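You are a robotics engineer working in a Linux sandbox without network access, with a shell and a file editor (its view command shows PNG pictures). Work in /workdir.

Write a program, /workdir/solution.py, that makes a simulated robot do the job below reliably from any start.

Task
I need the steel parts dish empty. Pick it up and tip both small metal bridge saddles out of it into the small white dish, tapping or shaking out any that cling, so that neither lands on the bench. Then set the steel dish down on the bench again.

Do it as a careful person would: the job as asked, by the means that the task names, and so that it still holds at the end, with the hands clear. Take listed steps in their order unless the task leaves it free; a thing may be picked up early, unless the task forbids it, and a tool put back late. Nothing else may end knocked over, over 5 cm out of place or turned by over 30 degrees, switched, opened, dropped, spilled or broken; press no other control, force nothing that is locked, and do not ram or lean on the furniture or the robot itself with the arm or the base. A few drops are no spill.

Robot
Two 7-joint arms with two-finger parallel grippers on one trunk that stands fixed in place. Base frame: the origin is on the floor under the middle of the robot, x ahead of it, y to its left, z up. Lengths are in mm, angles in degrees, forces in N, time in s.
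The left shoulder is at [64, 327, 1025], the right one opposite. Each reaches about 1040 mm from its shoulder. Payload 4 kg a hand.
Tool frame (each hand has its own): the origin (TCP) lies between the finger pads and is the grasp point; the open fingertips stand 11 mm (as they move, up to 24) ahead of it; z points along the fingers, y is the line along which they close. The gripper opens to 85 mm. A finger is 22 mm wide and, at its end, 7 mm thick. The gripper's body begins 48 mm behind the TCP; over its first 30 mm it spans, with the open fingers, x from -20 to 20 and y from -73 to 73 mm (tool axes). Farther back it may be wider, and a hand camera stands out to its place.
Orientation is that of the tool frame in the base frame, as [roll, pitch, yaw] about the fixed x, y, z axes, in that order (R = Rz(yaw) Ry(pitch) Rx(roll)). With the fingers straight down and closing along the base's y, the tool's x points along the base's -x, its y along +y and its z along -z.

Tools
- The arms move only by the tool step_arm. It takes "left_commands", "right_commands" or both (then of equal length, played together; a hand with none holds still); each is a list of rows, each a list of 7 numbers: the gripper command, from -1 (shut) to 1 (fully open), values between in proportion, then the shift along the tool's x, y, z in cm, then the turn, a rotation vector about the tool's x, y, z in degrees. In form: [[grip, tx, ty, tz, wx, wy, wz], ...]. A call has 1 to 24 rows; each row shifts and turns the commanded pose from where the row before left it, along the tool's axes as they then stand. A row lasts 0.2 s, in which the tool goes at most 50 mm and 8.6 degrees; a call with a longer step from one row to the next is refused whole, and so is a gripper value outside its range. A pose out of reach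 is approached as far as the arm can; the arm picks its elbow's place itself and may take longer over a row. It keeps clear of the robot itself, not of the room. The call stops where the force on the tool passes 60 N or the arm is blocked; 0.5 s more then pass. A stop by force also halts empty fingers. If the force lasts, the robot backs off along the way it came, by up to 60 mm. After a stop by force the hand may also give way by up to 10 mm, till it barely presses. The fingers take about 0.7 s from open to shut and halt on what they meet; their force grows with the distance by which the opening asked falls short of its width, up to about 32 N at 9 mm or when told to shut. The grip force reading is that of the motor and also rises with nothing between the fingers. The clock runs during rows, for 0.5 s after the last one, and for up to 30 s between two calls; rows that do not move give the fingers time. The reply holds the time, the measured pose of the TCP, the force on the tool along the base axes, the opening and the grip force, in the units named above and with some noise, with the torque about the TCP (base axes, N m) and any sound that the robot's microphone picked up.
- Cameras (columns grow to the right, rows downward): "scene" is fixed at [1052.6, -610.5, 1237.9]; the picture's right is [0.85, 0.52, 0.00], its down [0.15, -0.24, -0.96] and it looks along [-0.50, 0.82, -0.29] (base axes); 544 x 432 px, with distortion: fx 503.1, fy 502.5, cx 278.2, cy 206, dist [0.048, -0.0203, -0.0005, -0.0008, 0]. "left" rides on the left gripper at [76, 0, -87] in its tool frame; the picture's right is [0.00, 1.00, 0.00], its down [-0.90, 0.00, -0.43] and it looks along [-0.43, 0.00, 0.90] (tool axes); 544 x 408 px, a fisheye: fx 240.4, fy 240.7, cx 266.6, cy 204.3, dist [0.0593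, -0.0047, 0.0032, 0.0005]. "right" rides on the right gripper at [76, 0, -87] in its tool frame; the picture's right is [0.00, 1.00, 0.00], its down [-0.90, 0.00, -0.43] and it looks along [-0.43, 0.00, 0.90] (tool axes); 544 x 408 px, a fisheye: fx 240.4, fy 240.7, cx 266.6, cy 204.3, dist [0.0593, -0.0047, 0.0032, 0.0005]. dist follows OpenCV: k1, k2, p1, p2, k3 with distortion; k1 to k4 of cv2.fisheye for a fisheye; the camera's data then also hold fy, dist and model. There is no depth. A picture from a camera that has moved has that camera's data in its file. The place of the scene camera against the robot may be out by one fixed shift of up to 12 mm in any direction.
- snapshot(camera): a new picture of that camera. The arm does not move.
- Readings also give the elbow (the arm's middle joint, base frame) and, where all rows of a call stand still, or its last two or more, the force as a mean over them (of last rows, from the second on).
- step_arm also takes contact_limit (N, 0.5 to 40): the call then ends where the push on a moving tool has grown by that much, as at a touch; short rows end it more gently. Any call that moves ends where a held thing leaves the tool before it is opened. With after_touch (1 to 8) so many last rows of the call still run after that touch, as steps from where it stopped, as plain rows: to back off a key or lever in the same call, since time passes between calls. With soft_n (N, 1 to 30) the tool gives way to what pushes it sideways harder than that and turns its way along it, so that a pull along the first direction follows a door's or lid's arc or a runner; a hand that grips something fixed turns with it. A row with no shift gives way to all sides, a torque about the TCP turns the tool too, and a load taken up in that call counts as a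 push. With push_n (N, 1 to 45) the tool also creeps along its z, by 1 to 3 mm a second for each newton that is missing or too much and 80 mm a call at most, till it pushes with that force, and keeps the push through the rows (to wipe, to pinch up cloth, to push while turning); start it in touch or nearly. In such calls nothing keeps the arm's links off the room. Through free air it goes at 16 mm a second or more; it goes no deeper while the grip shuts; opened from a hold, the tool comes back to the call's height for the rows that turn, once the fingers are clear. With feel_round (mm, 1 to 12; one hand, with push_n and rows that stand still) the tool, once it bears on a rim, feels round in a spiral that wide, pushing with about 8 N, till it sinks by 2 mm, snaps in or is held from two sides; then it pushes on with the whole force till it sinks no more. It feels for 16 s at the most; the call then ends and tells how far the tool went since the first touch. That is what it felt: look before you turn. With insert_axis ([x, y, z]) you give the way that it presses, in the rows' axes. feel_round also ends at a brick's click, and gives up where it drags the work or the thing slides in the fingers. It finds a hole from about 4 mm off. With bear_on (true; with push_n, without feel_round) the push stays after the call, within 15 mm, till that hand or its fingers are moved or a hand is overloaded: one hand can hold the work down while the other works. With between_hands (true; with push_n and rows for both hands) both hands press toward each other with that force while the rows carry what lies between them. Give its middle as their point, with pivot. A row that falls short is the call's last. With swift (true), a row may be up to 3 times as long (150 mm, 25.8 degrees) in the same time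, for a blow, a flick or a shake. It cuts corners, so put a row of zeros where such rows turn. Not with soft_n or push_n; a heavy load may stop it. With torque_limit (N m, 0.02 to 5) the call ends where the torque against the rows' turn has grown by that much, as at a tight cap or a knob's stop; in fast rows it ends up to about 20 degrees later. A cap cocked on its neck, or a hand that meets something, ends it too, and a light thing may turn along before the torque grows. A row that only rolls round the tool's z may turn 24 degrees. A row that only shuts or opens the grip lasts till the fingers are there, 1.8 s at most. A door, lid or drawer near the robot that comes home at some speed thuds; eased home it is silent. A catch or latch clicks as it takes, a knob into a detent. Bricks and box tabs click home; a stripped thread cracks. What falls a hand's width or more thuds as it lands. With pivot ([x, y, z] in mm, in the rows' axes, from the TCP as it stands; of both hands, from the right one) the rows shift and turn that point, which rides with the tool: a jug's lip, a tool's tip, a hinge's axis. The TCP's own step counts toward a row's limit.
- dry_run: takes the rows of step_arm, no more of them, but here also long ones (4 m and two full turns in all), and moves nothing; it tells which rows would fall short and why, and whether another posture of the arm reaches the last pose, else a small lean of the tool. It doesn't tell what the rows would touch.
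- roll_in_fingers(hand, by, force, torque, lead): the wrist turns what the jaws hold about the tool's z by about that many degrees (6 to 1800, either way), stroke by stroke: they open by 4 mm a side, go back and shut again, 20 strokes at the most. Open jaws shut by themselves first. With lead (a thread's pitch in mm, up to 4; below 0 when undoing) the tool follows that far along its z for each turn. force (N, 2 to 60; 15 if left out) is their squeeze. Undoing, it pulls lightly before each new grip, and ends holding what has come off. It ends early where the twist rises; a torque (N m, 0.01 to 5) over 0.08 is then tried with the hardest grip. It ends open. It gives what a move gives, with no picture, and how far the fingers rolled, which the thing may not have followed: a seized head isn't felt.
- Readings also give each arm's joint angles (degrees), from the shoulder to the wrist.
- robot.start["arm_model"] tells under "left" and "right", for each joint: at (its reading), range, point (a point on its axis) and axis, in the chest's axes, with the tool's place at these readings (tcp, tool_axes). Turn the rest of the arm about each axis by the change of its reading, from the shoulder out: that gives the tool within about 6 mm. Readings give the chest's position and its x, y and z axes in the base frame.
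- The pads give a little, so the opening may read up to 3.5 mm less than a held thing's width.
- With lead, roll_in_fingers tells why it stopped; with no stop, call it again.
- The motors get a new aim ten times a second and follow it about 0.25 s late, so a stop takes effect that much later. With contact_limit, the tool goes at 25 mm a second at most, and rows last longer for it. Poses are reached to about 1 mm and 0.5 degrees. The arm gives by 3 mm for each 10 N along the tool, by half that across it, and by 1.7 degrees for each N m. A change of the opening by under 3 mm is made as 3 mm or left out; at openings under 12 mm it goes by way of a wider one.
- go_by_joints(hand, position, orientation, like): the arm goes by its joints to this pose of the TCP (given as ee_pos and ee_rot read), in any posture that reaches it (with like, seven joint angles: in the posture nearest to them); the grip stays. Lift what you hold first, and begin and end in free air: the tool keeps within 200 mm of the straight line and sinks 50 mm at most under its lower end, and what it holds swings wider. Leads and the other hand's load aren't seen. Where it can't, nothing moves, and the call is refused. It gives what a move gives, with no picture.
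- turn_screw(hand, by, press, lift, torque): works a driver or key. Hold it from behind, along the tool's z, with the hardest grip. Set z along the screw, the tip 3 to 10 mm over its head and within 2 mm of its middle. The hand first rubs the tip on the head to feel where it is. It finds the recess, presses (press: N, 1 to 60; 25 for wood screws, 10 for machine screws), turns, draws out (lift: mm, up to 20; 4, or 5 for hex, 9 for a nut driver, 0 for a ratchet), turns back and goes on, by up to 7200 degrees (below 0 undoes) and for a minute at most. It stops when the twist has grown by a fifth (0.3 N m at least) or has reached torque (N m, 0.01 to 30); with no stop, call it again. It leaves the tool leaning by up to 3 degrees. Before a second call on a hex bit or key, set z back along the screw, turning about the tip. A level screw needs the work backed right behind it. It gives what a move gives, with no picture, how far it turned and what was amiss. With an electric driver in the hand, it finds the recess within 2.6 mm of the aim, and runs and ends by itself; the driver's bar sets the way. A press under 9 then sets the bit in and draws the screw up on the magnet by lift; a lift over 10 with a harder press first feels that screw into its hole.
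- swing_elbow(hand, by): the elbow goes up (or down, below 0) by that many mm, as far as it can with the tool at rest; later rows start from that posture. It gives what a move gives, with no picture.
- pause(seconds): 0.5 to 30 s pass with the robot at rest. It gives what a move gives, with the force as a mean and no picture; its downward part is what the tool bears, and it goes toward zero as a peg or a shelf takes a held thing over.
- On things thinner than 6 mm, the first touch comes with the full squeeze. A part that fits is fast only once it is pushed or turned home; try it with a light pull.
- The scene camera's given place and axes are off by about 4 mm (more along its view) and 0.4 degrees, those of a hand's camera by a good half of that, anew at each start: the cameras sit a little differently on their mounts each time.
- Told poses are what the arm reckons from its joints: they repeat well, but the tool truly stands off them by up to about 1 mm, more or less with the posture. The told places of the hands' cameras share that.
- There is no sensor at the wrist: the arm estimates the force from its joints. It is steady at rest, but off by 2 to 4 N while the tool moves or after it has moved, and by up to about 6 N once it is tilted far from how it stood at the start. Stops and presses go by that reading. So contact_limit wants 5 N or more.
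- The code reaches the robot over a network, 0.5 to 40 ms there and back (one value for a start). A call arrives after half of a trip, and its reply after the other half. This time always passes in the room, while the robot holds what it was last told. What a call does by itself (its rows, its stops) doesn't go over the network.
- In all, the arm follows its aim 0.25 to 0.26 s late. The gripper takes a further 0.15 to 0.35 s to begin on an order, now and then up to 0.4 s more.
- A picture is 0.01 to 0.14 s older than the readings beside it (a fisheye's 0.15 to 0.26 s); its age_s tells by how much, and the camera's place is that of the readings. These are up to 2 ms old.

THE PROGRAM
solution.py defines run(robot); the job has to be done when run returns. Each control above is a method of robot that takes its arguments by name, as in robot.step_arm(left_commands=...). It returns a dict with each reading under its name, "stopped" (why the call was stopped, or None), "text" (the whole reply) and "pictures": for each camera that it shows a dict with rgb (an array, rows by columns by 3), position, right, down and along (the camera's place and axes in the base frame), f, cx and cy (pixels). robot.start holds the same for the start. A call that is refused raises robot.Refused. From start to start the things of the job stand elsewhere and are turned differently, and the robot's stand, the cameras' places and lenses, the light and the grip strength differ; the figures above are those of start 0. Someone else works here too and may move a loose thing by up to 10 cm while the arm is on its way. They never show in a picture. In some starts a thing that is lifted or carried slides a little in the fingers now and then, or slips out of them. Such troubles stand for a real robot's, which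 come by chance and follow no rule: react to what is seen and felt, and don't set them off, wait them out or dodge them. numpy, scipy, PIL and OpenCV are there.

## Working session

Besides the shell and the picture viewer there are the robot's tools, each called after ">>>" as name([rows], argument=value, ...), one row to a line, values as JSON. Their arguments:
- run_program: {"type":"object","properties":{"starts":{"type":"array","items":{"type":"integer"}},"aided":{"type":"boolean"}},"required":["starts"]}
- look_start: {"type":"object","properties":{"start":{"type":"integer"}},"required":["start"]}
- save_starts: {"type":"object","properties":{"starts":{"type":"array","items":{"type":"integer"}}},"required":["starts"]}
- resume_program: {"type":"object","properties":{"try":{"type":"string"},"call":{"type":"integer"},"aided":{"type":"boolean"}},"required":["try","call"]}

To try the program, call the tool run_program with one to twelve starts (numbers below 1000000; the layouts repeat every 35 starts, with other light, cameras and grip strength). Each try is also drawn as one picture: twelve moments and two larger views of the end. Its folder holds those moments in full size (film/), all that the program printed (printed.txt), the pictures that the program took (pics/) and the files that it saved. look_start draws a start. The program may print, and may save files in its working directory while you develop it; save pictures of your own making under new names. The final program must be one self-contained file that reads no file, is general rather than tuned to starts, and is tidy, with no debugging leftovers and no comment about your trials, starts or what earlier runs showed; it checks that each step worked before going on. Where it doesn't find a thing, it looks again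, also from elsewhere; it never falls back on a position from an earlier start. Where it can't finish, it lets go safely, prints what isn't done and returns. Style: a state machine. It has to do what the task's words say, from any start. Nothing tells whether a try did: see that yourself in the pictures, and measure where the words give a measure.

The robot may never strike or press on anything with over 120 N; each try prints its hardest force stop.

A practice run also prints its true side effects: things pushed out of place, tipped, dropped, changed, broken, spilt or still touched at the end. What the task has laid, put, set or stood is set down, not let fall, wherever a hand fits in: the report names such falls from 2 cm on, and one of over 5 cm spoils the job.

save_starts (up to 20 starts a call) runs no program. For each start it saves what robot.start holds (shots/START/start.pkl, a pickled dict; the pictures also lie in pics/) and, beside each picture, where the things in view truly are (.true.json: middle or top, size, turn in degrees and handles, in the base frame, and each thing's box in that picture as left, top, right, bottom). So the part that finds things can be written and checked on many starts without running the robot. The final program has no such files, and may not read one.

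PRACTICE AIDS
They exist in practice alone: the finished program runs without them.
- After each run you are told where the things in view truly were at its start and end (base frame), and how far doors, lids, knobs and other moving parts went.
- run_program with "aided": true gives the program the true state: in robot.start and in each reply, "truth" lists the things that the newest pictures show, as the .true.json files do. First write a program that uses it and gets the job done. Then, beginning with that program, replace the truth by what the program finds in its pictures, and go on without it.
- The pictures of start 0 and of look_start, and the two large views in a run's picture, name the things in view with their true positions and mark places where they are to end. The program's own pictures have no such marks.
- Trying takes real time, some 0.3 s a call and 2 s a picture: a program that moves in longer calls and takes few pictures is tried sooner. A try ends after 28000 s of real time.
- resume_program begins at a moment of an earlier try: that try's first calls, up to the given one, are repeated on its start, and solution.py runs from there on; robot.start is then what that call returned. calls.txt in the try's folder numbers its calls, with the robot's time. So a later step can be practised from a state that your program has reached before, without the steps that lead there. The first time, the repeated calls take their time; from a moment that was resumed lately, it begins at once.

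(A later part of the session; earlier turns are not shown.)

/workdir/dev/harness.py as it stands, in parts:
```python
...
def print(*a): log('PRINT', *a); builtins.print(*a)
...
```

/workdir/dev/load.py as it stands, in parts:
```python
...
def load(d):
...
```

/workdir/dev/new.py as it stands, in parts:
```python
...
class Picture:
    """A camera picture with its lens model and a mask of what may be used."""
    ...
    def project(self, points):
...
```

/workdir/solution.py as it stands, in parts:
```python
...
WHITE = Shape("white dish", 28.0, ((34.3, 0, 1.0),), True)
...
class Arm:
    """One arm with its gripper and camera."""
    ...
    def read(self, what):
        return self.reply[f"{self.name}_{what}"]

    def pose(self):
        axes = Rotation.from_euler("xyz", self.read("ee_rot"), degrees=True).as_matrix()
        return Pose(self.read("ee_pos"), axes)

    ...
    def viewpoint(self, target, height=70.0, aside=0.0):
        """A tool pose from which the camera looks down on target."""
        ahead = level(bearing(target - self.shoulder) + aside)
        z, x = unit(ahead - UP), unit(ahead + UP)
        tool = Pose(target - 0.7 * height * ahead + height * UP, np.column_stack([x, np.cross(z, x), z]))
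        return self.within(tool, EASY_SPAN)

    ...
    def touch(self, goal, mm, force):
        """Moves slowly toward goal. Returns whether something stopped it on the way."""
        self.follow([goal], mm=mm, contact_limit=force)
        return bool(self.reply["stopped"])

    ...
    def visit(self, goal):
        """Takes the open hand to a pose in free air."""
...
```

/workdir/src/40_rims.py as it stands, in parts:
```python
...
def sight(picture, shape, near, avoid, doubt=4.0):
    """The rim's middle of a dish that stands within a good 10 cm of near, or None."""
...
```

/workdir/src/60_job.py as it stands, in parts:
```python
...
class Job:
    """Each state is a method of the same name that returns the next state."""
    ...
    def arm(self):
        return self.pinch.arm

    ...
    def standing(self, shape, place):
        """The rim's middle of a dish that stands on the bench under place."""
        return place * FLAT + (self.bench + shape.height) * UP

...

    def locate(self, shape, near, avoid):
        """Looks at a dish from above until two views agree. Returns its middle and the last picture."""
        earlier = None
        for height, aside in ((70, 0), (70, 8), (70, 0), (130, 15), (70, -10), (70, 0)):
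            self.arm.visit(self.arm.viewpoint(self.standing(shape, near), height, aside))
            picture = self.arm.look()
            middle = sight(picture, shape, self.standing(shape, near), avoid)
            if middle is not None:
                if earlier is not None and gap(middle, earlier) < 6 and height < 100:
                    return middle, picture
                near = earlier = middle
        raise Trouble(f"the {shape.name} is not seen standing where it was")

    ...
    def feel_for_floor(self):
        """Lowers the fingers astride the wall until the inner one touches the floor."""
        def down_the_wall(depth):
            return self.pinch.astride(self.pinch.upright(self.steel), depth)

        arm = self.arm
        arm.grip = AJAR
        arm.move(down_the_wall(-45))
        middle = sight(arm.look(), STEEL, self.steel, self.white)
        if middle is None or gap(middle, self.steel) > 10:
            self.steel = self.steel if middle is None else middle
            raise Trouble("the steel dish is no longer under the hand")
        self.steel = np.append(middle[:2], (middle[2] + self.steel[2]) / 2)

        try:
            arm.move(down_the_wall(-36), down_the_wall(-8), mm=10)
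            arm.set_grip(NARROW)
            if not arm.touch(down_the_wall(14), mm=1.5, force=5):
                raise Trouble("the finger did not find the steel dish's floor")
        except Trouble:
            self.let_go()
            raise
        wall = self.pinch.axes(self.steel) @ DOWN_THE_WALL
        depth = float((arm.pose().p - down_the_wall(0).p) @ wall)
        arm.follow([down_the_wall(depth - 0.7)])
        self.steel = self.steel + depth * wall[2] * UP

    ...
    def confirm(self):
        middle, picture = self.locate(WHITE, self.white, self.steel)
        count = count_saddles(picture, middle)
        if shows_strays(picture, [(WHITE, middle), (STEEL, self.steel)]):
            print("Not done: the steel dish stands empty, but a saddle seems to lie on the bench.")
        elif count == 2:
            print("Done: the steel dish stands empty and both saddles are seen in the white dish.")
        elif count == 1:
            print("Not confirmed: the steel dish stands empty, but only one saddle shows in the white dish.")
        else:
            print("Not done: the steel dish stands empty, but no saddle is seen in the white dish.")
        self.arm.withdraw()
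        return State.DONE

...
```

View /workdir/dev/nc.png

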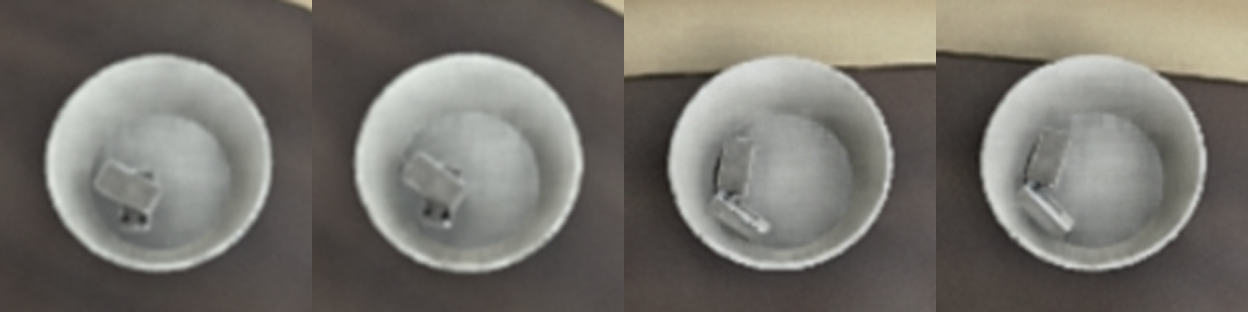

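```bash
cd /workdir; cp -r src dev/src_v036; python3 - <<'EOF'
p="src/60_job.py"; s=open(p).read()
def rep(a,b):
    global s
    assert s.count(a)==1, a
    s=s.replace(a,b)
rep("arm.touch(down_the_wall(14), mm=1.5, force=5)", "arm.touch(down_the_wall(24), mm=1.5, force=5)")
rep("def locate(self, shape, near, avoid):", "def locate(self, shape, near, avoid, around=0.0):")
rep("self.arm.visit(self.arm.viewpoint(self.standing(shape, near), height, aside))", "self.arm.visit(self.arm.viewpoint(self.standing(shape, near), height, around + aside))")
rep("""        middle, picture = self.locate(WHITE, self.white, self.steel)
        count = count_saddles(picture, middle)
""", """        count = 0
        for around in (0, 15, -25):         # one saddle may hide the other
            middle, picture = self.locate(WHITE, self.white, self.steel, around)
            count = max(count, count_saddles(picture, middle))
            if count == 2:
                break
""")
open(p,"w").write(s)
EOF
cat > dev/camerr.py <<'EOF'

# ================= extra camera error along the view, and a forced recount
_ai = Arm.__init__
def _ai2(s, robot, name):
    _ai(s, robot, name); s.camera_shift = EXTRA
Arm.__init__ = _ai2
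_g = Job.grasp
def _g2(s):
    r = _g(s); print('grasp', s.arm.name, 'bench', round(s.bench, 1), 'shift', round(s.arm.camera_shift, 1), 'w', s.first_width); return r
Job.grasp = _g2
_c = count_saddles
def count_saddles(p, w):
    n = _c(p, w); print('count', n, np.round(p.origin).tolist()); return min(n, 1)
EXTRA = -6.0
EOF
cat src/*.py dev/camerr.py > solution.py; diff <(cat src/*.py) dev/solution_036.py
```

```text
679c679
<     def locate(self, shape, near, avoid, around=0.0):
---
>     def locate(self, shape, near, avoid):
683c683
<             self.arm.visit(self.arm.viewpoint(self.standing(shape, near), height, around + aside))
---
>             self.arm.visit(self.arm.viewpoint(self.standing(shape, near), height, aside))
790c790
<             if not arm.touch(down_the_wall(24), mm=1.5, force=5):
---
>             if not arm.touch(down_the_wall(14), mm=1.5, force=5):
1009,1014c1009,1010
<         count = 0
<         for around in (0, 15, -25):         # one saddle may hide the other
<             middle, picture = self.locate(WHITE, self.white, self.steel, around)
<             count = max(count, count_saddles(picture, middle))
<             if count == 2:
<                 break
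---
>         middle, picture = self.locate(WHITE, self.white, self.steel)
>         count = count_saddles(picture, middle)
```

>>> run_program(starts=[4026,3016,4033,4021], aided=true)

```text
start 4026: the program ran to its end; ended at 64 s after 51 calls; force stops 0; side effects: none; picture: runs/039_start4026/film.png
truly, at the start (base frame, mm): steel parts dish middle [800.0, -100.0, 865.0], turned -90.0 degrees; small oil dish middle [837.0, 130.0, 864.0], turned -127.0 degrees; bridge saddle middle [800.0, -115.0, 867.0], turned -90.0 degrees; bridge saddle middle [800.0, -85.0, 867.0], turned -90.0 degrees
truly, at the end (base frame, mm): steel parts dish middle [801.0, -100.0, 865.0], turned -88.0 degrees; small oil dish middle [838.0, 130.0, 864.0], turned -125.0 degrees; bridge saddle middle [839.0, 147.0, 864.0], turned -29.0 degrees; bridge saddle middle [825.0, 133.0, 857.0], turned 127.0 degrees; stained rag middle [1028.0, 246.0, 880.0], its own corners [[1011.0, 337.0, 854.0], [977.0, 166.0, 855.0], [1050.0, 157.0, 857.0], [1078.0, 306.0, 853.0]], 71% lying open; maple offcut middle [1038.0, 254.0, 880.0], turned -100.0 degrees; truss rod wrench middle [1036.0, 94.0, 858.0], turned -90.0 degrees; neck rest middle [1100.0, 202.0, 877.0], turned -90.0 degrees; felt polishing wheel middle [1117.0, 135.0, 867.0], turned to -0.0 degrees (shut 0.0, open 360.0); low e tuning key middle [1042.0, 412.0, 884.0], turned to 0.0 degrees (shut 0.0, open 360.0); grey ruled work mat middle [1085.0, -50.0, 854.0], turned -90.0 degrees; black bench mat middle [1133.0, 284.0, 851.0], turned -90.0 degrees; small oil bottle middle [1169.0, 192.0, 878.0], turned -90.0 degrees; yellow duster middle [792.0, 518.0, 851.0], its own corners [[658.0, 655.0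, 851.0], [654.0, 395.0, 851.0], [917.0, 387.0, 851.0], [921.0, 648.0, 851.0]], 100% lying open; a string tuning key middle [1046.0, 448.0, 884.0], turned to 0.0 degrees (shut 0.0, open 360.0); white plug adapter middle [1191.0, 235.0, 907.0], turned 115.0 degrees
truly, parts that move: low e tuning key turns from 0 (shut) to 360 (open) degrees: 0 at the start, 0 to 0 on the way, 0 at the end; a string tuning key turns from 0 (shut) to 360 (open) degrees: 0 at the start, 0 to 0 on the way, 0 at the end; d string tuning key turns from 0 (shut) to 360 (open) degrees: 0 at the start, 0 to 0 on the way, 0 at the end; felt polishing wheel turns from 0 (shut) to 360 (open) degrees: -0 at the start, -0 to -0 on the way, -0 at the end
grasp left bench 848.9 shift 8.1 w 5.7
count 2 [789.0, 136.0, 1052.0]
count 2 [790.0, 125.0, 1053.0]
count 2 [798.0, 160.0, 1053.0]
Not confirmed: the steel dish stands empty, but only one saddle shows in the white dish.

start 3016: the program ran to its end; ended at 62 s after 50 calls; force stops 0; side effects: none; picture: runs/039_start3016/film.png
truly, at the start (base frame, mm): steel parts dish middle [800.0, -100.0, 865.0], turned -90.0 degrees; small oil dish middle [691.0, 83.0, 864.0], turned -168.0 degrees; bridge saddle middle [800.0, -115.0, 867.0], turned -90.0 degrees; bridge saddle middle [800.0, -85.0, 867.0], turned -90.0 degrees
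truly, at the end (base frame, mm): steel parts dish middle [797.0, -104.0, 865.0], turned -88.0 degrees; small oil dish middle [690.0, 83.0, 864.0], turned -168.0 degrees; bridge saddle middle [695.0, 84.0, 857.0], turned 174.0 degrees; bridge saddle middle [678.0, 86.0, 859.0], turned 176.0 degrees; truss rod wrench middle [1036.0, 94.0, 858.0], turned -90.0 degrees; stained rag middle [1028.0, 246.0, 880.0], its own corners [[1011.0, 337.0, 854.0], [977.0, 166.0, 855.0], [1050.0, 157.0, 857.0], [1078.0, 306.0, 853.0]], 71% lying open
truly, parts that move: felt polishing wheel turns from 0 (shut) to 360 (open) degrees: -0 at the start, -0 to -0 on the way, -0 at the end
grasp right bench 849.1 shift 8.9 w 4.9
count 2 [650.0, 50.0, 1055.0]
count 2 [662.0, 38.0, 1054.0]
count 2 [638.0, 69.0, 1055.0]
Not confirmed: the steel dish stands empty, but only one saddle shows in the white dish.

start 4033: the program ran to its end; ended at 74 s after 57 calls; force stops 0; side effects: none; picture: runs/039_start4033/film.png
truly, at the start (base frame, mm): steel parts dish middle [900.0, -100.0, 865.0], turned -90.0 degrees; small oil dish middle [973.0, 308.0, 864.0], turned 37.0 degrees; bridge saddle middle [900.0, -115.0, 867.0], turned -90.0 degrees; bridge saddle middle [900.0, -85.0, 867.0], turned -90.0 degrees
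truly, at the end (base frame, mm): steel parts dish middle [893.0, -100.0, 865.0], turned -77.0 degrees; small oil dish middle [981.0, 255.0, 864.0], turned 35.0 degrees; bridge saddle middle [987.0, 270.0, 857.0], turned 66.0 degrees; bridge saddle middle [984.0, 252.0, 857.0], turned 152.0 degrees; stained rag middle [1128.0, 246.0, 880.0], its own corners [[1111.0, 337.0, 854.0], [1077.0, 166.0, 855.0], [1150.0, 157.0, 857.0], [1178.0, 306.0, 853.0]], 71% lying open; low e tuning key middle [1142.0, 412.0, 884.0], turned to 0.0 degrees (shut 0.0, open 360.0); yellow duster middle [892.0, 518.0, 851.0], its own corners [[758.0, 655.0, 851.0], [754.0, 395.0, 851.0], [1017.0, 387.0, 851.0], [1021.0, 648.0, 851.0]], 100% lying open; a string tuning key middle [1146.0, 448.0, 884.0], turned to 0.0 degrees (shut 0.0, open 360.0); neck rest middle [1200.0, 202.0, 877.0], turned -90.0 degrees; truss rod wrench middle [1136.0, 94.0, 858.0], turned -90.0 degrees; d string tuning key middle [1149.0, 484.0, 884.0], turned to 0.0 degrees (shut 0.0, open 360.0); black bench mat middle [1233.0, 284.0, 851.0], turned -90.0 degrees; felt polishing wheel middle [1217.0, 135.0, 867.0], turned to -0.0 degrees (shut 0.0, open 360.0); white plug adapter middle [1291.0, 235.0, 907.0], turned 115.0 degrees; small oil bottle middle [1269.0, 192.0, 878.0], turned -90.0 degrees; wax tin middle [1286.0, 230.0, 870.0], turned -60.0 degrees
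truly, parts that move: low e tuning key turns from 0 (shut) to 360 (open) degrees: 0 at the start, 0 to 0 on the way, 0 at the end; a string tuning key turns from 0 (shut) to 360 (open) degrees: 0 at the start, 0 to 0 on the way, 0 at the end; d string tuning key turns from 0 (shut) to 360 (open) degrees: 0 at the start, 0 to 0 on the way, 0 at the end; fan rotor turns from 0 (shut) to 360 (open) degrees: -0 at the start, -0 to -0 on the way, -0 at the end; fan head turns from -20 (shut) to 20 (open) degrees: 0 at the start, 0 to 0 on the way, 0 at the end; felt polishing wheel turns from 0 (shut) to 360 (open) degrees: -0 at the start, -0 to -0 on the way, -0 at the end
grasp left bench 848.8 shift 7.5 w 5.6
count 2 [932.0, 252.0, 1054.0]
count 2 [923.0, 239.0, 1054.0]
count 2 [934.0, 273.0, 1055.0]
Not confirmed: the steel dish stands empty, but only one saddle shows in the white dish.

start 4021: the program ran to its end; ended at 65 s after 50 calls; force stops 0; side effects: none; picture: runs/039_start4021/film.png
truly, at the start (base frame, mm): steel parts dish middle [800.0, -150.0, 865.0], turned -90.0 degrees; small oil dish middle [829.0, 3.0, 864.0], turned 96.0 degrees; bridge saddle middle [800.0, -165.0, 867.0], turned -90.0 degrees; bridge saddle middle [800.0, -135.0, 867.0], turned -90.0 degrees
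truly, at the end (base frame, mm): steel parts dish middle [798.0, -154.0, 865.0], turned -87.0 degrees; small oil dish middle [829.0, 3.0, 864.0], turned 96.0 degrees; bridge saddle middle [836.0, -8.0, 857.0], turned -86.0 degrees; bridge saddle middle [816.0, 0.0, 857.0], turned -88.0 degrees; truss rod wrench middle [1036.0, 44.0, 858.0], turned -90.0 degrees; stained rag middle [1028.0, 196.0, 880.0], its own corners [[1011.0, 287.0, 854.0], [977.0, 116.0, 855.0], [1050.0, 107.0, 857.0], [1078.0, 256.0, 853.0]], 71% lying open; grey ruled work mat middle [1085.0, -100.0, 854.0], turned -90.0 degrees; felt polishing wheel middle [1117.0, 85.0, 867.0], turned to -0.0 degrees (shut 0.0, open 360.0); neck rest middle [1100.0, 152.0, 877.0], turned -90.0 degrees; electric guitar middle [1102.0, -10.0, 885.0], turned -90.0 degrees; black key case middle [1173.0, -4.0, 859.0], turned -82.0 degrees; long blue microfibre cloth middle [1190.0, 56.0, 869.0]; small oil bottle middle [1169.0, 142.0, 878.0], turned -90.0 degrees
truly, parts that move: felt polishing wheel turns from 0 (shut) to 360 (open) degrees: -0 at the start, -0 to -0 on the way, -0 at the end; low e tuning key turns from 0 (shut) to 360 (open) degrees: 0 at the start, 0 to 0 on the way, 0 at the end
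grasp right bench 848.7 shift 5.4 w 4.8
count 2 [786.0, -25.0, 1056.0]
count 2 [795.0, -34.0, 1056.0]
count 2 [777.0, -2.0, 1056.0]
Not confirmed: the steel dish stands empty, but only one saddle shows in the white dish.
```

```bash
cd /workdir; sed -i 's/^EXTRA = .*/EXTRA = 5.0/; s/return min(n, 1)/return n/' dev/camerr.py; cat >> dev/camerr.py <<'EOF'
_t = Arm.touch
def _t2(s, goal, mm, force):
    a = s.pose().p; f0 = s.read('wrist_force'); r = _t(s, goal, mm, force)
    print('touch', r, 'went', round(float(np.linalg.norm(s.pose().p - a)), 1), 'F before', f0, 'after', s.read('wrist_force')); return r
Arm.touch = _t2
EOF
cat src/*.py dev/camerr.py > solution.py
```

```text
(no output)
```

>>> run_program(starts=[3041,3029,4017,4000], aided=true)

```text
start 3041: the program ran to its end; ended at 53 s after 42 calls; force stops 0; side effects: none; picture: runs/040_start3041/film.png
truly, at the start (base frame, mm): steel parts dish middle [800.0, -150.0, 865.0], turned -90.0 degrees; small oil dish middle [829.0, 3.0, 864.0], turned 96.0 degrees; bridge saddle middle [800.0, -165.0, 867.0], turned -90.0 degrees; bridge saddle middle [800.0, -135.0, 867.0], turned -90.0 degrees
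truly, at the end (base frame, mm): steel parts dish middle [800.0, -151.0, 865.0], turned -89.0 degrees; small oil dish middle [829.0, 3.0, 864.0], turned 96.0 degrees; bridge saddle middle [817.0, -4.0, 859.0], turned 22.0 degrees; bridge saddle middle [818.0, 8.0, 859.0], turned 146.0 degrees; truss rod wrench middle [1036.0, 44.0, 858.0], turned -90.0 degrees; stained rag middle [1028.0, 196.0, 880.0], its own corners [[1011.0, 287.0, 854.0], [977.0, 116.0, 855.0], [1050.0, 107.0, 857.0], [1078.0, 256.0, 853.0]], 71% lying open; grey ruled work mat middle [1085.0, -100.0, 854.0], turned -90.0 degrees; neck rest middle [1100.0, 152.0, 877.0], turned -90.0 degrees; electric guitar middle [1102.0, -10.0, 885.0], turned -90.0 degrees; black key case middle [1173.0, -4.0, 859.0], turned -82.0 degrees; long blue microfibre cloth middle [1190.0, 56.0, 869.0]; small oil bottle middle [1169.0, 142.0, 878.0], turned -90.0 degrees
truly, parts that move: felt polishing wheel turns from 0 (shut) to 360 (open) degrees: -0 at the start, -0 to -0 on the way, -0 at the end; rotary tool switch slides from 0 (shut) to 8 (open) mm: 0 at the start, 0 to 0 on the way, 0 at the end
touch True went 0.3 F before [2.2, 3.1, 4.6] after [2.4, 2.7, 3.6]
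grasp right bench 849.1 shift -4.0 w 4.8
touch True went 9.0 F before [2.2, 1.1, -0.5] after [2.3, 1.4, 2.0]
count 2 [777.0, -23.0, 1065.0]
Done: the steel dish stands empty and both saddles are seen in the white dish.

start 3029: the program ran to its end; ended at 64 s after 53 calls; force stops 0; side effects: none; picture: runs/040_start3029/film.png
truly, at the start (base frame, mm): steel parts dish middle [850.0, -100.0, 865.0], turned -90.0 degrees; small oil dish middle [730.0, 262.0, 864.0], turned -90.0 degrees; bridge saddle middle [850.0, -115.0, 867.0], turned -90.0 degrees
truly, at the end (base frame, mm): steel parts dish middle [848.0, -101.0, 865.0], turned -90.0 degrees; small oil dish middle [730.0, 262.0, 864.0], turned -90.0 degrees; bridge saddle middle [731.0, 266.0, 857.0], turned 124.0 degrees; bridge saddle middle [716.0, 268.0, 860.0], turned 138.0 degrees; yellow duster middle [842.0, 518.0, 851.0], its own corners [[708.0, 655.0, 851.0], [704.0, 395.0, 851.0], [967.0, 388.0, 851.0], [971.0, 648.0, 851.0]], 100% lying open; stained rag middle [1078.0, 246.0, 880.0], its own corners [[1061.0, 338.0, 854.0], [1027.0, 166.0, 855.0], [1100.0, 157.0, 857.0], [1128.0, 306.0, 853.0]], 71% lying open; maple offcut middle [1088.0, 254.0, 880.0], turned -100.0 degrees
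truly, parts that move: low e tuning key turns from 0 (shut) to 360 (open) degrees: 0 at the start, 0 to 0 on the way, 0 at the end; felt polishing wheel turns from 0 (shut) to 360 (open) degrees: -0 at the start, -0 to -0 on the way, -0 at the end; a string tuning key turns from 0 (shut) to 360 (open) degrees: 0 at the start, 0 to 0 on the way, 0 at the end
touch True went 1.7 F before [0.2, 1.6, 2.6] after [-1.1, 1.5, 1.9]
grasp left bench 849.6 shift -1.8 w 5.5
touch True went 9.0 F before [0.1, 2.9, 0.2] after [-0.9, 1.0, 0.0]
count 2 [673.0, 262.0, 1066.0]
Done: the steel dish stands empty and both saddles are seen in the white dish.

start 4017: the program ran to its end; ended at 59 s after 46 calls; force stops 0; side effects: none; picture: runs/040_start4017/film.png
truly, at the start (base frame, mm): steel parts dish middle [800.0, -100.0, 865.0], turned -90.0 degrees; small oil dish middle [736.0, 219.0, 864.0], turned 140.0 degrees; bridge saddle middle [800.0, -115.0, 867.0], turned -90.0 degrees; bridge saddle middle [800.0, -85.0, 867.0], turned -90.0 degrees
truly, at the end (base frame, mm): steel parts dish middle [802.0, -102.0, 865.0], turned -94.0 degrees; small oil dish middle [736.0, 219.0, 864.0], turned 140.0 degrees; bridge saddle middle [739.0, 223.0, 857.0], turned 153.0 degrees; bridge saddle middle [725.0, 222.0, 857.0], turned 142.0 degrees; stained rag middle [1028.0, 246.0, 880.0], its own corners [[1011.0, 338.0, 854.0], [977.0, 166.0, 855.0], [1050.0, 157.0, 857.0], [1078.0, 306.0, 853.0]], 71% lying open; maple offcut middle [1038.0, 254.0, 880.0], turned -100.0 degrees; truss rod wrench middle [1036.0, 94.0, 858.0], turned -90.0 degrees; yellow duster middle [792.0, 518.0, 851.0], its own corners [[658.0, 655.0, 851.0], [654.0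, 395.0, 851.0], [917.0, 388.0, 851.0], [921.0, 648.0, 851.0]], 100% lying open; neck rest middle [1100.0, 202.0, 877.0], turned -90.0 degrees; low e tuning key middle [1042.0, 412.0, 884.0], turned to 0.0 degrees (shut 0.0, open 360.0); felt polishing wheel middle [1117.0, 135.0, 867.0], turned to -0.0 degrees (shut 0.0, open 360.0)
truly, parts that move: a string tuning key turns from 0 (shut) to 360 (open) degrees: 0 at the start, 0 to 0 on the way, 0 at the end; low e tuning key turns from 0 (shut) to 360 (open) degrees: 0 at the start, 0 to 0 on the way, 0 at the end; felt polishing wheel turns from 0 (shut) to 360 (open) degrees: -0 at the start, -0 to -0 on the way, -0 at the end; d string tuning key turns from 0 (shut) to 360 (open) degrees: 0 at the start, 0 to 0 on the way, 0 at the end
touch True went 2.6 F before [-0.7, 2.3, 0.0] after [-0.9, 1.2, 1.0]
grasp right bench 849.2 shift -2.9 w 5.5
touch True went 11.3 F before [0.7, 1.0, -2.8] after [0.2, 0.9, -2.1]
count 2 [700.0, 179.0, 1064.0]
Done: the steel dish stands empty and both saddles are seen in the white dish.

start 4000: the program ran to its end; ended at 57 s after 42 calls; force stops 0; side effects: none; picture: runs/040_start4000/film.png
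truly, at the start (base frame, mm): steel parts dish middle [850.0, -150.0, 865.0], turned -90.0 degrees; small oil dish middle [748.0, 66.0, 864.0], turned -57.0 degrees; bridge saddle middle [850.0, -165.0, 867.0], turned -90.0 degrees; bridge saddle middle [850.0, -135.0, 867.0], turned -90.0 degrees
truly, at the end (base frame, mm): steel parts dish middle [848.0, -152.0, 865.0], turned -94.0 degrees; small oil dish middle [748.0, 65.0, 864.0], turned -56.0 degrees; bridge saddle middle [739.0, 57.0, 857.0], turned 118.0 degrees; bridge saddle middle [738.0, 74.0, 857.0], turned -23.0 degrees; truss rod wrench middle [1086.0, 44.0, 858.0], turned -90.0 degrees; stained rag middle [1078.0, 196.0, 880.0], its own corners [[1061.0, 287.0, 854.0], [1027.0, 116.0, 855.0], [1100.0, 107.0, 857.0], [1128.0, 256.0, 853.0]], 71% lying open
truly, parts that move: felt polishing wheel turns from 0 (shut) to 360 (open) degrees: -0 at the start, -0 to -0 on the way, -0 at the end
touch True went 2.1 F before [1.8, 1.4, -0.2] after [0.4, 0.3, 1.8]
grasp right bench 849.7 shift -2.0 w 5.5
touch True went 12.6 F before [-0.1, -0.1, -2.7] after [-0.8, 0.6, -0.4]
count 2 [704.0, 33.0, 1061.0]
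Done: the steel dish stands empty and both saddles are seen in the white dish.
```

```bash
cd /workdir; cat src/*.py > solution.py; cp solution.py dev/solution_041.py; md5sum solution.py; wc -l solution.py; python3 -m pyflakes solution.py 2>&1 | head; grep -n -i "truth\|EXTRA\|harness\|open(" solution.py; awk 'length>115' solution.py | wc -l
```

```text
4fdbfc6b974e24c50fcea8df726c1aa5  solution.py
1039 solution.py
python3.13: No module named pyflakes
0
```

>>> run_program(starts=[5005,5006,5007,5008,5009,5010,5011,5012,5013,5014,5015,5016])

```text
start 5005: the program ran to its end; ended at 62 s after 48 calls; force stops 0; side effects: none; picture: runs/041_start5005/film.png
truly, at the start (base frame, mm): steel parts dish middle [900.0, -50.0, 865.0], turned -90.0 degrees; small oil dish middle [882.0, 318.0, 864.0], turned -107.0 degrees; bridge saddle middle [900.0, -65.0, 867.0], turned -90.0 degrees; bridge saddle middle [900.0, -35.0, 867.0], turned -90.0 degrees
truly, at the end (base frame, mm): steel parts dish middle [898.0, -50.0, 865.0], turned -92.0 degrees; small oil dish middle [882.0, 319.0, 864.0], turned -107.0 degrees; bridge saddle middle [879.0, 306.0, 857.0], turned -54.0 degrees; bridge saddle middle [885.0, 330.0, 857.0], turned 116.0 degrees; yellow duster middle [892.0, 568.0, 851.0], its own corners [[758.0, 705.0, 851.0], [754.0, 445.0, 851.0], [1017.0, 437.0, 851.0], [1021.0, 698.0, 851.0]], 100% lying open; stained rag middle [1128.0, 296.0, 880.0], its own corners [[1111.0, 387.0, 854.0], [1077.0, 216.0, 855.0], [1150.0, 207.0, 857.0], [1178.0, 356.0, 853.0]], 71% lying open; maple offcut middle [1138.0, 304.0, 880.0], turned -100.0 degrees; low e tuning key middle [1142.0, 462.0, 884.0], turned to 0.0 degrees (shut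 0.0, open 360.0); truss rod wrench middle [1136.0, 144.0, 858.0], turned -90.0 degrees; a string tuning key middle [1146.0, 498.0, 884.0], turned to 0.0 degrees (shut 0.0, open 360.0); neck rest middle [1200.0, 252.0, 877.0], turned -90.0 degrees; d string tuning key middle [1149.0, 534.0, 884.0], turned to 0.0 degrees (shut 0.0, open 360.0); felt polishing wheel middle [1217.0, 185.0, 867.0], turned to -0.0 degrees (shut 0.0, open 360.0); black bench mat middle [1233.0, 334.0, 851.0], turned -90.0 degrees
truly, parts that move: low e tuning key turns from 0 (shut) to 360 (open) degrees: 0 at the start, 0 to 0 on the way, 0 at the end; a string tuning key turns from 0 (shut) to 360 (open) degrees: 0 at the start, 0 to 0 on the way, 0 at the end; d string tuning key turns from 0 (shut) to 360 (open) degrees: 0 at the start, 0 to 0 on the way, 0 at the end; felt polishing wheel turns from 0 (shut) to 360 (open) degrees: -0 at the start, -0 to -0 on the way, -0 at the end
Done: the steel dish stands empty and both saddles are seen in the white dish.

start 5006: the program ran to its end; ended at 61 s after 49 calls; force stops 0; side effects: none; picture: runs/041_start5006/film.png
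truly, at the start (base frame, mm): steel parts dish middle [800.0, -100.0, 865.0], turned -90.0 degrees; small oil dish middle [837.0, 130.0, 864.0], turned -127.0 degrees; bridge saddle middle [800.0, -115.0, 867.0], turned -90.0 degrees; bridge saddle middle [800.0, -85.0, 867.0], turned -90.0 degrees
truly, at the end (base frame, mm): steel parts dish middle [801.0, -97.0, 865.0], turned -81.0 degrees; small oil dish middle [872.0, 186.0, 864.0], turned -126.0 degrees; bridge saddle middle [858.0, 187.0, 859.0], turned -124.0 degrees; bridge saddle middle [870.0, 199.0, 857.0], turned 123.0 degrees; stained rag middle [1028.0, 246.0, 880.0], its own corners [[1011.0, 338.0, 854.0], [977.0, 166.0, 855.0], [1050.0, 157.0, 857.0], [1078.0, 306.0, 853.0]], 71% lying open; truss rod wrench middle [1036.0, 94.0, 858.0], turned -90.0 degrees; neck rest middle [1100.0, 202.0, 877.0], turned -90.0 degrees; felt polishing wheel middle [1117.0, 135.0, 867.0], turned to -0.0 degrees (shut 0.0, open 360.0); low e tuning key middle [1042.0, 412.0, 884.0], turned to 0.0 degrees (shut 0.0, open 360.0); black bench mat middle [1133.0, 284.0, 851.0], turned -90.0 degrees; a string tuning key middle [1046.0, 448.0, 884.0], turned to 0.0 degrees (shut 0.0, open 360.0); small oil bottle middle [1169.0, 192.0, 878.0], turned -90.0 degrees; yellow duster middle [792.0, 518.0, 851.0], its own corners [[658.0, 655.0, 851.0], [654.0, 395.0, 851.0], [917.0, 388.0, 851.0], [921.0, 648.0, 851.0]], 100% lying open; white plug adapter middle [1191.0, 236.0, 907.0], turned 115.0 degrees; grey ruled work mat middle [1085.0, -50.0, 854.0], turned -90.0 degrees; wax tin middle [1186.0, 230.0, 870.0], turned -60.0 degrees
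truly, parts that move: felt polishing wheel turns from 0 (shut) to 360 (open) degrees: -0 at the start, -0 to -0 on the way, -0 at the end; low e tuning key turns from 0 (shut) to 360 (open) degrees: 0 at the start, 0 to 0 on the way, 0 at the end; a string tuning key turns from 0 (shut) to 360 (open) degrees: 0 at the start, 0 to 0 on the way, 0 at the end
Done: the steel dish stands empty and both saddles are seen in the white dish.

start 5007: the program ran to its end; ended at 54 s after 42 calls; force stops 0; side effects: none; picture: runs/041_start5007/film.png
truly, at the start (base frame, mm): steel parts dish middle [900.0, -150.0, 865.0], turned -90.0 degrees; small oil dish middle [820.0, 14.0, 864.0], turned -90.0 degrees; bridge saddle middle [900.0, -165.0, 867.0], turned -90.0 degrees; bridge saddle middle [900.0, -135.0, 867.0], turned -90.0 degrees
truly, at the end (base frame, mm): steel parts dish middle [900.0, -152.0, 865.0], turned -93.0 degrees; small oil dish middle [820.0, 14.0, 864.0], turned -90.0 degrees; bridge saddle middle [822.0, 7.0, 857.0], turned 171.0 degrees; bridge saddle middle [806.0, 26.0, 864.0], turned -93.0 degrees; truss rod wrench middle [1136.0, 44.0, 858.0], turned -90.0 degrees; stained rag middle [1128.0, 196.0, 880.0], its own corners [[1111.0, 287.0, 854.0], [1077.0, 116.0, 855.0], [1150.0, 107.0, 857.0], [1178.0, 256.0, 853.0]], 71% lying open
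truly, parts that move: felt polishing wheel turns from 0 (shut) to 360 (open) degrees: -0 at the start, -0 to -0 on the way, -0 at the end
Done: the steel dish stands empty and both saddles are seen in the white dish.

start 5008: the program ran to its end; ended at 83 s after 53 calls; force stops 0; side effects: none; picture: runs/041_start5008/film.png
truly, at the start (base frame, mm): steel parts dish middle [850.0, -150.0, 865.0], turned -90.0 degrees; small oil dish middle [768.0, 150.0, 864.0], turned 8.0 degrees; bridge saddle middle [850.0, -165.0, 867.0], turned -90.0 degrees; bridge saddle middle [850.0, -135.0, 867.0], turned -90.0 degrees
truly, at the end (base frame, mm): steel parts dish middle [850.0, -150.0, 865.0], turned -92.0 degrees; small oil dish middle [768.0, 150.0, 864.0], turned 8.0 degrees; bridge saddle middle [765.0, 149.0, 857.0], turned -65.0 degrees; bridge saddle middle [758.0, 163.0, 864.0], turned 169.0 degrees; stained rag middle [1078.0, 196.0, 880.0], its own corners [[1061.0, 287.0, 854.0], [1027.0, 116.0, 855.0], [1100.0, 107.0, 857.0], [1128.0, 256.0, 853.0]], 71% lying open; maple offcut middle [1088.0, 204.0, 880.0], turned -100.0 degrees; truss rod wrench middle [1086.0, 44.0, 858.0], turned -90.0 degrees; yellow duster middle [842.0, 468.0, 851.0], its own corners [[708.0, 605.0, 851.0], [704.0, 345.0, 851.0], [967.0, 337.0, 851.0], [971.0, 598.0, 851.0]], 100% lying open; neck rest middle [1150.0, 152.0, 877.0], turned -90.0 degrees
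truly, parts that move: low e tuning key turns from 0 (shut) to 360 (open) degrees: 0 at the start, 0 to 0 on the way, 0 at the end; felt polishing wheel turns from 0 (shut) to 360 (open) degrees: -0 at the start, -0 to -0 on the way, -0 at the end; bass knob turns from 0 (shut) to 300 (open) degrees: 0 at the start, 0 to 0 on the way, 0 at the end
Done: the steel dish stands empty and both saddles are seen in the white dish.

start 5009: the program ran to its end; ended at 82 s after 65 calls; force stops 0; side effects: none; picture: runs/041_start5009/film.png
truly, at the start (base frame, mm): steel parts dish middle [900.0, -50.0, 865.0], turned -90.0 degrees; small oil dish middle [845.0, 193.0, 864.0], turned -84.0 degrees; bridge saddle middle [900.0, -65.0, 867.0], turned -90.0 degrees; bridge saddle middle [900.0, -35.0, 867.0], turned -90.0 degrees
truly, at the end (base frame, mm): steel parts dish middle [901.0, -50.0, 865.0], turned -92.0 degrees; small oil dish middle [845.0, 193.0, 864.0], turned -84.0 degrees; bridge saddle middle [842.0, 182.0, 857.0], turned 79.0 degrees; bridge saddle middle [843.0, 198.0, 859.0], turned -82.0 degrees; stained rag middle [1128.0, 296.0, 880.0], its own corners [[1111.0, 387.0, 854.0], [1077.0, 216.0, 855.0], [1150.0, 207.0, 857.0], [1178.0, 356.0, 853.0]], 71% lying open; truss rod wrench middle [1136.0, 144.0, 858.0], turned -90.0 degrees; maple offcut middle [1138.0, 304.0, 880.0], turned -100.0 degrees; yellow duster middle [892.0, 568.0, 851.0], its own corners [[758.0, 705.0, 851.0], [754.0, 445.0, 851.0], [1017.0, 437.0, 851.0], [1021.0, 698.0, 851.0]], 100% lying open; neck rest middle [1200.0, 252.0, 877.0], turned -90.0 degrees
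truly, parts that move: felt polishing wheel turns from 0 (shut) to 360 (open) degrees: -0 at the start, -0 to -0 on the way, -0 at the end; low e tuning key turns from 0 (shut) to 360 (open) degrees: 0 at the start, 0 to 0 on the way, 0 at the end; a string tuning key turns from 0 (shut) to 360 (open) degrees: 0 at the start, 0 to 0 on the way, 0 at the end
Trouble in CARRY: stopped in row 6 (left hand): the held thing left the tool; the commanded pose is now the measured one
Done: the steel dish stands empty and both saddles are seen in the white dish.

start 5010: the program ran to its end; ended at 55 s after 44 calls; force stops 0; side effects: none; picture: runs/041_start5010/film.png
truly, at the start (base frame, mm): steel parts dish middle [850.0, -150.0, 865.0], turned -90.0 degrees; small oil dish middle [740.0, -16.0, 864.0], turned 67.0 degrees; bridge saddle middle [850.0, -165.0, 867.0], turned -90.0 degrees; bridge saddle middle [850.0, -135.0, 867.0], turned -90.0 degrees
truly, at the end (base frame, mm): steel parts dish middle [848.0, -153.0, 865.0], turned -89.0 degrees; small oil dish middle [740.0, -16.0, 864.0], turned 68.0 degrees; bridge saddle middle [740.0, 0.0, 857.0], turned 90.0 degrees; bridge saddle middle [751.0, -24.0, 857.0], turned -38.0 degrees; truss rod wrench middle [1086.0, 44.0, 858.0], turned -90.0 degrees
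truly, parts that move: felt polishing wheel turns from 0 (shut) to 360 (open) degrees: -0 at the start, -0 to -0 on the way, -0 at the end
Done: the steel dish stands empty and both saddles are seen in the white dish.

start 5011: the program ran to its end; ended at 55 s after 42 calls; force stops 0; side effects: none; picture: runs/041_start5011/film.png
truly, at the start (base frame, mm): steel parts dish middle [800.0, -100.0, 865.0], turned -90.0 degrees; small oil dish middle [691.0, 83.0, 864.0], turned -168.0 degrees; bridge saddle middle [800.0, -115.0, 867.0], turned -90.0 degrees; bridge saddle middle [800.0, -85.0, 867.0], turned -90.0 degrees
truly, at the end (base frame, mm): steel parts dish middle [799.0, -101.0, 865.0], turned -90.0 degrees; small oil dish middle [691.0, 83.0, 864.0], turned -168.0 degrees; bridge saddle middle [680.0, 89.0, 859.0], turned 34.0 degrees; bridge saddle middle [678.0, 71.0, 864.0], turned 155.0 degrees; truss rod wrench middle [1036.0, 94.0, 858.0], turned -90.0 degrees; stained rag middle [1028.0, 246.0, 880.0], its own corners [[1011.0, 338.0, 854.0], [977.0, 166.0, 855.0], [1050.0, 157.0, 857.0], [1078.0, 306.0, 853.0]], 71% lying open
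truly, parts that move: felt polishing wheel turns from 0 (shut) to 360 (open) degrees: -0 at the start, -0 to -0 on the way, -0 at the end
Done: the steel dish stands empty and both saddles are seen in the white dish.

start 5012: the program ran to its end; ended at 79 s after 65 calls; force stops 0; side effects: none; picture: runs/041_start5012/film.png
truly, at the start (base frame, mm): steel parts dish middle [900.0, -50.0, 865.0], turned -90.0 degrees; small oil dish middle [958.0, 186.0, 864.0], turned -104.0 degrees; bridge saddle middle [900.0, -65.0, 867.0], turned -90.0 degrees; bridge saddle middle [900.0, -35.0, 867.0], turned -90.0 degrees
truly, at the end (base frame, mm): steel parts dish middle [896.0, -48.0, 865.0], turned -87.0 degrees; small oil dish middle [958.0, 186.0, 864.0], turned -105.0 degrees; bridge saddle middle [945.0, 196.0, 867.0], turned 132.0 degrees; stained rag middle [1128.0, 296.0, 880.0], its own corners [[1111.0, 387.0, 854.0], [1077.0, 216.0, 855.0], [1150.0, 207.0, 857.0], [1178.0, 356.0, 853.0]], 71% lying open; truss rod wrench middle [1136.0, 144.0, 858.0], turned -90.0 degrees; neck rest middle [1200.0, 252.0, 877.0], turned -90.0 degrees; felt polishing wheel middle [1217.0, 185.0, 867.0], turned to -0.0 degrees (shut 0.0, open 360.0); low e tuning key middle [1142.0, 462.0, 884.0], turned to 0.0 degrees (shut 0.0, open 360.0); grey ruled work mat middle [1185.0, 0.0, 854.0], turned -90.0 degrees; black bench mat middle [1233.0, 334.0, 851.0], turned -90.0 degrees; small oil bottle middle [1269.0, 242.0, 878.0], turned -90.0 degrees; yellow duster middle [892.0, 568.0, 851.0], its own corners [[758.0, 705.0, 851.0], [754.0, 445.0, 851.0], [1017.0, 437.0, 851.0], [1021.0, 698.0, 851.0]], 100% lying open; a string tuning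 key middle [1146.0, 498.0, 884.0], turned to 0.0 degrees (shut 0.0, open 360.0); white plug adapter middle [1292.0, 285.0, 907.0], turned 115.0 degrees; cordless rotary tool middle [1296.0, 208.0, 881.0], turned 106.0 degrees; wax tin middle [1286.0, 280.0, 870.0], turned -60.0 degrees
truly, parts that move: low e tuning key turns from 0 (shut) to 360 (open) degrees: 0 at the start, 0 to 0 on the way, 0 at the end; a string tuning key turns from 0 (shut) to 360 (open) degrees: 0 at the start, 0 to 0 on the way, 0 at the end; d string tuning key turns from 0 (shut) to 360 (open) degrees: 0 at the start, 0 to 0 on the way, 0 at the end; felt polishing wheel turns from 0 (shut) to 360 (open) degrees: -0 at the start, -0 to -0 on the way, -0 at the end
Trouble in LEVEL: stopped in row 17 (left hand): the held thing left the tool; the commanded pose is now the measured one
Not confirmed: the steel dish stands empty, but only one saddle shows in the white dish.

start 5013: the program ran to its end; ended at 66 s after 47 calls; force stops 0; side effects: none; picture: runs/041_start5013/film.png
truly, at the start (base frame, mm): steel parts dish middle [900.0, -100.0, 865.0], turned -90.0 degrees; small oil dish middle [973.0, 308.0, 864.0], turned 37.0 degrees; bridge saddle middle [900.0, -115.0, 867.0], turned -90.0 degrees; bridge saddle middle [900.0, -85.0, 867.0], turned -90.0 degrees
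truly, at the end (base frame, mm): steel parts dish middle [893.0, -99.0, 865.0], turned -85.0 degrees; small oil dish middle [973.0, 308.0, 864.0], turned 37.0 degrees; bridge saddle middle [970.0, 293.0, 857.0], turned 81.0 degrees; bridge saddle middle [978.0, 314.0, 859.0], turned -48.0 degrees; stained rag middle [1128.0, 246.0, 880.0], its own corners [[1111.0, 337.0, 854.0], [1077.0, 166.0, 855.0], [1150.0, 157.0, 857.0], [1178.0, 306.0, 853.0]], 71% lying open; maple offcut middle [1138.0, 254.0, 880.0], turned -100.0 degrees; low e tuning key middle [1142.0, 412.0, 884.0], turned to 0.0 degrees (shut 0.0, open 360.0); yellow duster middle [892.0, 518.0, 851.0], its own corners [[758.0, 655.0, 851.0], [754.0, 395.0, 851.0], [1017.0, 387.0, 851.0], [1021.0, 648.0, 851.0]], 100% lying open; a string tuning key middle [1146.0, 448.0, 884.0], turned to 0.0 degrees (shut 0.0, open 360.0); d string tuning key middle [1149.0, 484.0, 884.0], turned to 0.0 degrees (shut 0.0, open 360.0); neck rest middle [1200.0, 202.0, 877.0], turned -90.0 degrees; truss rod wrench middle [1136.0, 94.0, 858.0], turned -90.0 degrees; black bench mat middle [1233.0, 284.0, 851.0], turned -90.0 degrees; felt polishing wheel middle [1217.0, 135.0, 867.0], turned to -0.0 degrees (shut 0.0, open 360.0); white plug adapter middle [1291.0, 235.0, 907.0], turned 115.0 degrees; small oil bottle middle [1269.0, 192.0, 878.0], turned -90.0 degrees
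truly, parts that move: low e tuning key turns from 0 (shut) to 360 (open) degrees: 0 at the start, 0 to 0 on the way, 0 at the end; a string tuning key turns from 0 (shut) to 360 (open) degrees: 0 at the start, 0 to 0 on the way, 0 at the end; d string tuning key turns from 0 (shut) to 360 (open) degrees: 0 at the start, 0 to 0 on the way, 0 at the end; fan rotor turns from 0 (shut) to 360 (open) degrees: -0 at the start, -0 to -0 on the way, -0 at the end; fan head turns from -20 (shut) to 20 (open) degrees: 0 at the start, 0 to 0 on the way, 0 at the end; felt polishing wheel turns from 0 (shut) to 360 (open) degrees: -0 at the start, -0 to -0 on the way, -0 at the end
Done: the steel dish stands empty and both saddles are seen in the white dish.

start 5014: the program ran to its end; ended at 64 s after 47 calls; force stops 0; side effects: none; picture: runs/041_start5014/film.png
truly, at the start (base frame, mm): steel parts dish middle [850.0, -150.0, 865.0], turned -90.0 degrees; small oil dish middle [908.0, 142.0, 864.0], turned 137.0 degrees; bridge saddle middle [850.0, -165.0, 867.0], turned -90.0 degrees; bridge saddle middle [850.0, -135.0, 867.0], turned -90.0 degrees
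truly, at the end (base frame, mm): steel parts dish middle [847.0, -149.0, 865.0], turned -91.0 degrees; small oil dish middle [908.0, 142.0, 864.0], turned 137.0 degrees; bridge saddle middle [919.0, 139.0, 857.0], turned 159.0 degrees; bridge saddle middle [893.0, 139.0, 857.0], turned -1.0 degrees; stained rag middle [1078.0, 196.0, 880.0], its own corners [[1061.0, 287.0, 854.0], [1027.0, 116.0, 855.0], [1100.0, 107.0, 857.0], [1128.0, 256.0, 853.0]], 71% lying open; truss rod wrench middle [1086.0, 44.0, 858.0], turned -90.0 degrees; neck rest middle [1150.0, 152.0, 877.0], turned -90.0 degrees; low e tuning key middle [1092.0, 362.0, 884.0], turned to 0.0 degrees (shut 0.0, open 360.0); felt polishing wheel middle [1167.0, 85.0, 867.0], turned to -0.0 degrees (shut 0.0, open 360.0); yellow duster middle [842.0, 468.0, 851.0], its own corners [[708.0, 605.0, 851.0], [704.0, 345.0, 851.0], [967.0, 337.0, 851.0], [971.0, 598.0, 851.0]], 100% lying open; a string tuning key middle [1096.0, 398.0, 884.0], turned to 0.0 degrees (shut 0.0, open 360.0); black bench mat middle [1183.0, 234.0, 851.0], turned -90.0 degrees; small oil bottle middle [1219.0, 142.0, 878.0], turned -90.0 degrees; white plug adapter middle [1241.0, 185.0, 907.0], turned 115.0 degrees; d string tuning key middle [1099.0, 434.0, 884.0], turned to 0.0 degrees (shut 0.0, open 360.0); wax tin middle [1236.0, 180.0, 870.0], turned -60.0 degrees
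truly, parts that move: low e tuning key turns from 0 (shut) to 360 (open) degrees: 0 at the start, 0 to 0 on the way, 0 at the end; a string tuning key turns from 0 (shut) to 360 (open) degrees: 0 at the start, 0 to 0 on the way, 0 at the end; d string tuning key turns from 0 (shut) to 360 (open) degrees: 0 at the start, 0 to 0 on the way, 0 at the end; fan rotor turns from 0 (shut) to 360 (open) degrees: -0 at the start, -0 to -0 on the way, -0 at the end; fan head turns from -20 (shut) to 20 (open) degrees: 0 at the start, 0 to 0 on the way, 0 at the end; felt polishing wheel turns from 0 (shut) to 360 (open) degrees: -0 at the start, -0 to -0 on the way, -0 at the end
Done: the steel dish stands empty and both saddles are seen in the white dish.

start 5015: the program ran to its end; ended at 55 s after 42 calls; force stops 0; side effects: none; picture: runs/041_start5015/film.png
truly, at the start (base frame, mm): steel parts dish middle [850.0, -150.0, 865.0], turned -90.0 degrees; small oil dish middle [748.0, 66.0, 864.0], turned -57.0 degrees; bridge saddle middle [850.0, -165.0, 867.0], turned -90.0 degrees; bridge saddle middle [850.0, -135.0, 867.0], turned -90.0 degrees
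truly, at the end (base frame, mm): steel parts dish middle [850.0, -150.0, 865.0], turned -88.0 degrees; small oil dish middle [748.0, 67.0, 864.0], turned -55.0 degrees; bridge saddle middle [732.0, 68.0, 857.0], turned 179.0 degrees; bridge saddle middle [747.0, 71.0, 857.0], turned -177.0 degrees; truss rod wrench middle [1086.0, 44.0, 858.0], turned -90.0 degrees; stained rag middle [1078.0, 196.0, 880.0], its own corners [[1061.0, 287.0, 854.0], [1027.0, 116.0, 855.0], [1100.0, 107.0, 857.0], [1128.0, 256.0, 853.0]], 71% lying open
truly, parts that move: felt polishing wheel turns from 0 (shut) to 360 (open) degrees: -0 at the start, -0 to -0 on the way, -0 at the end
Done: the steel dish stands empty and both saddles are seen in the white dish.

start 5016: the program ran to its end; ended at 56 s after 42 calls; force stops 0; side effects: none; picture: runs/041_start5016/film.png
truly, at the start (base frame, mm): steel parts dish middle [900.0, -100.0, 865.0], turned -90.0 degrees; small oil dish middle [809.0, 122.0, 864.0], turned -43.0 degrees; bridge saddle middle [900.0, -115.0, 867.0], turned -90.0 degrees; bridge saddle middle [900.0, -85.0, 867.0], turned -90.0 degrees
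truly, at the end (base frame, mm): steel parts dish middle [900.0, -99.0, 865.0], turned -90.0 degrees; small oil dish middle [809.0, 122.0, 864.0], turned -43.0 degrees; bridge saddle middle [802.0, 115.0, 857.0], turned 71.0 degrees; bridge saddle middle [803.0, 131.0, 857.0], turned -146.0 degrees; truss rod wrench middle [1136.0, 94.0, 858.0], turned -90.0 degrees; stained rag middle [1128.0, 246.0, 880.0], its own corners [[1111.0, 337.0, 854.0], [1077.0, 166.0, 855.0], [1150.0, 157.0, 857.0], [1178.0, 306.0, 853.0]], 71% lying open
truly, parts that move: felt polishing wheel turns from 0 (shut) to 360 (open) degrees: -0 at the start, -0 to -0 on the way, -0 at the end
Done: the steel dish stands empty and both saddles are seen in the white dish.
```

```bash
cd /workdir; cat > /tmp/nc2.py <<'EOF'
import sys, json, glob, numpy as np, importlib.util, cv2
from PIL import Image
spec = importlib.util.spec_from_file_location("sol", "/workdir/dev/solution_041.py"); S = importlib.util.module_from_spec(spec); sys.modules["sol"]=S; spec.loader.exec_module(S)
tiles=[]
run, w = sys.argv[1], eval(sys.argv[2])
fs = sorted(glob.glob(run + "/pics/[01]*_left.png") + glob.glob(run + "/pics/[01]*_right.png"))[-6:]
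for f in fs:
    d = json.load(open(f[:-4] + ".json")); d["rgb"] = np.array(Image.open(f).convert("RGB"))
    p = S.Picture(d); m = S.sight(p, S.WHITE, np.array([*w, 878.]), None)
    print(f, d["position"], np.round(m,1), S.count_saddles(p, m))
    u,v = np.round(p.project(m)).astype(int)
    tiles.append(cv2.resize(d["rgb"][v-50:v+50,u-50:u+50], None, fx=4, fy=4, interpolation=cv2.INTER_CUBIC))
Image.fromarray(np.vstack([np.hstack(tiles[:3]),np.hstack(tiles[3:])])).save("dev/nc2.png")
EOF
python3 /tmp/nc2.py runs/041_start5012 "(958,186)"
```

```text
runs/041_start5012/pics/065_left.png [903.0, 190.5, 1059.5] [957.6 184.1 876.5] 1
runs/041_start5012/pics/067_left.png [902.1, 185.3, 1059.5] [957.8 184.6 875.6] 1
runs/041_start5012/pics/069_left.png [903.0, 175.9, 1059.9] [957.4 186.4 876. ] 1
runs/041_start5012/pics/071_left.png [903.6, 172.4, 1060.1] [956.9 185.7 875.8] 1
runs/041_start5012/pics/074_left.png [906.9, 214.5, 1059.3] [958.8 186.1 877.1] 1
runs/041_start5012/pics/076_left.png [909.1, 211.3, 1059.1] [958.2 185.8 876.2] 1
```

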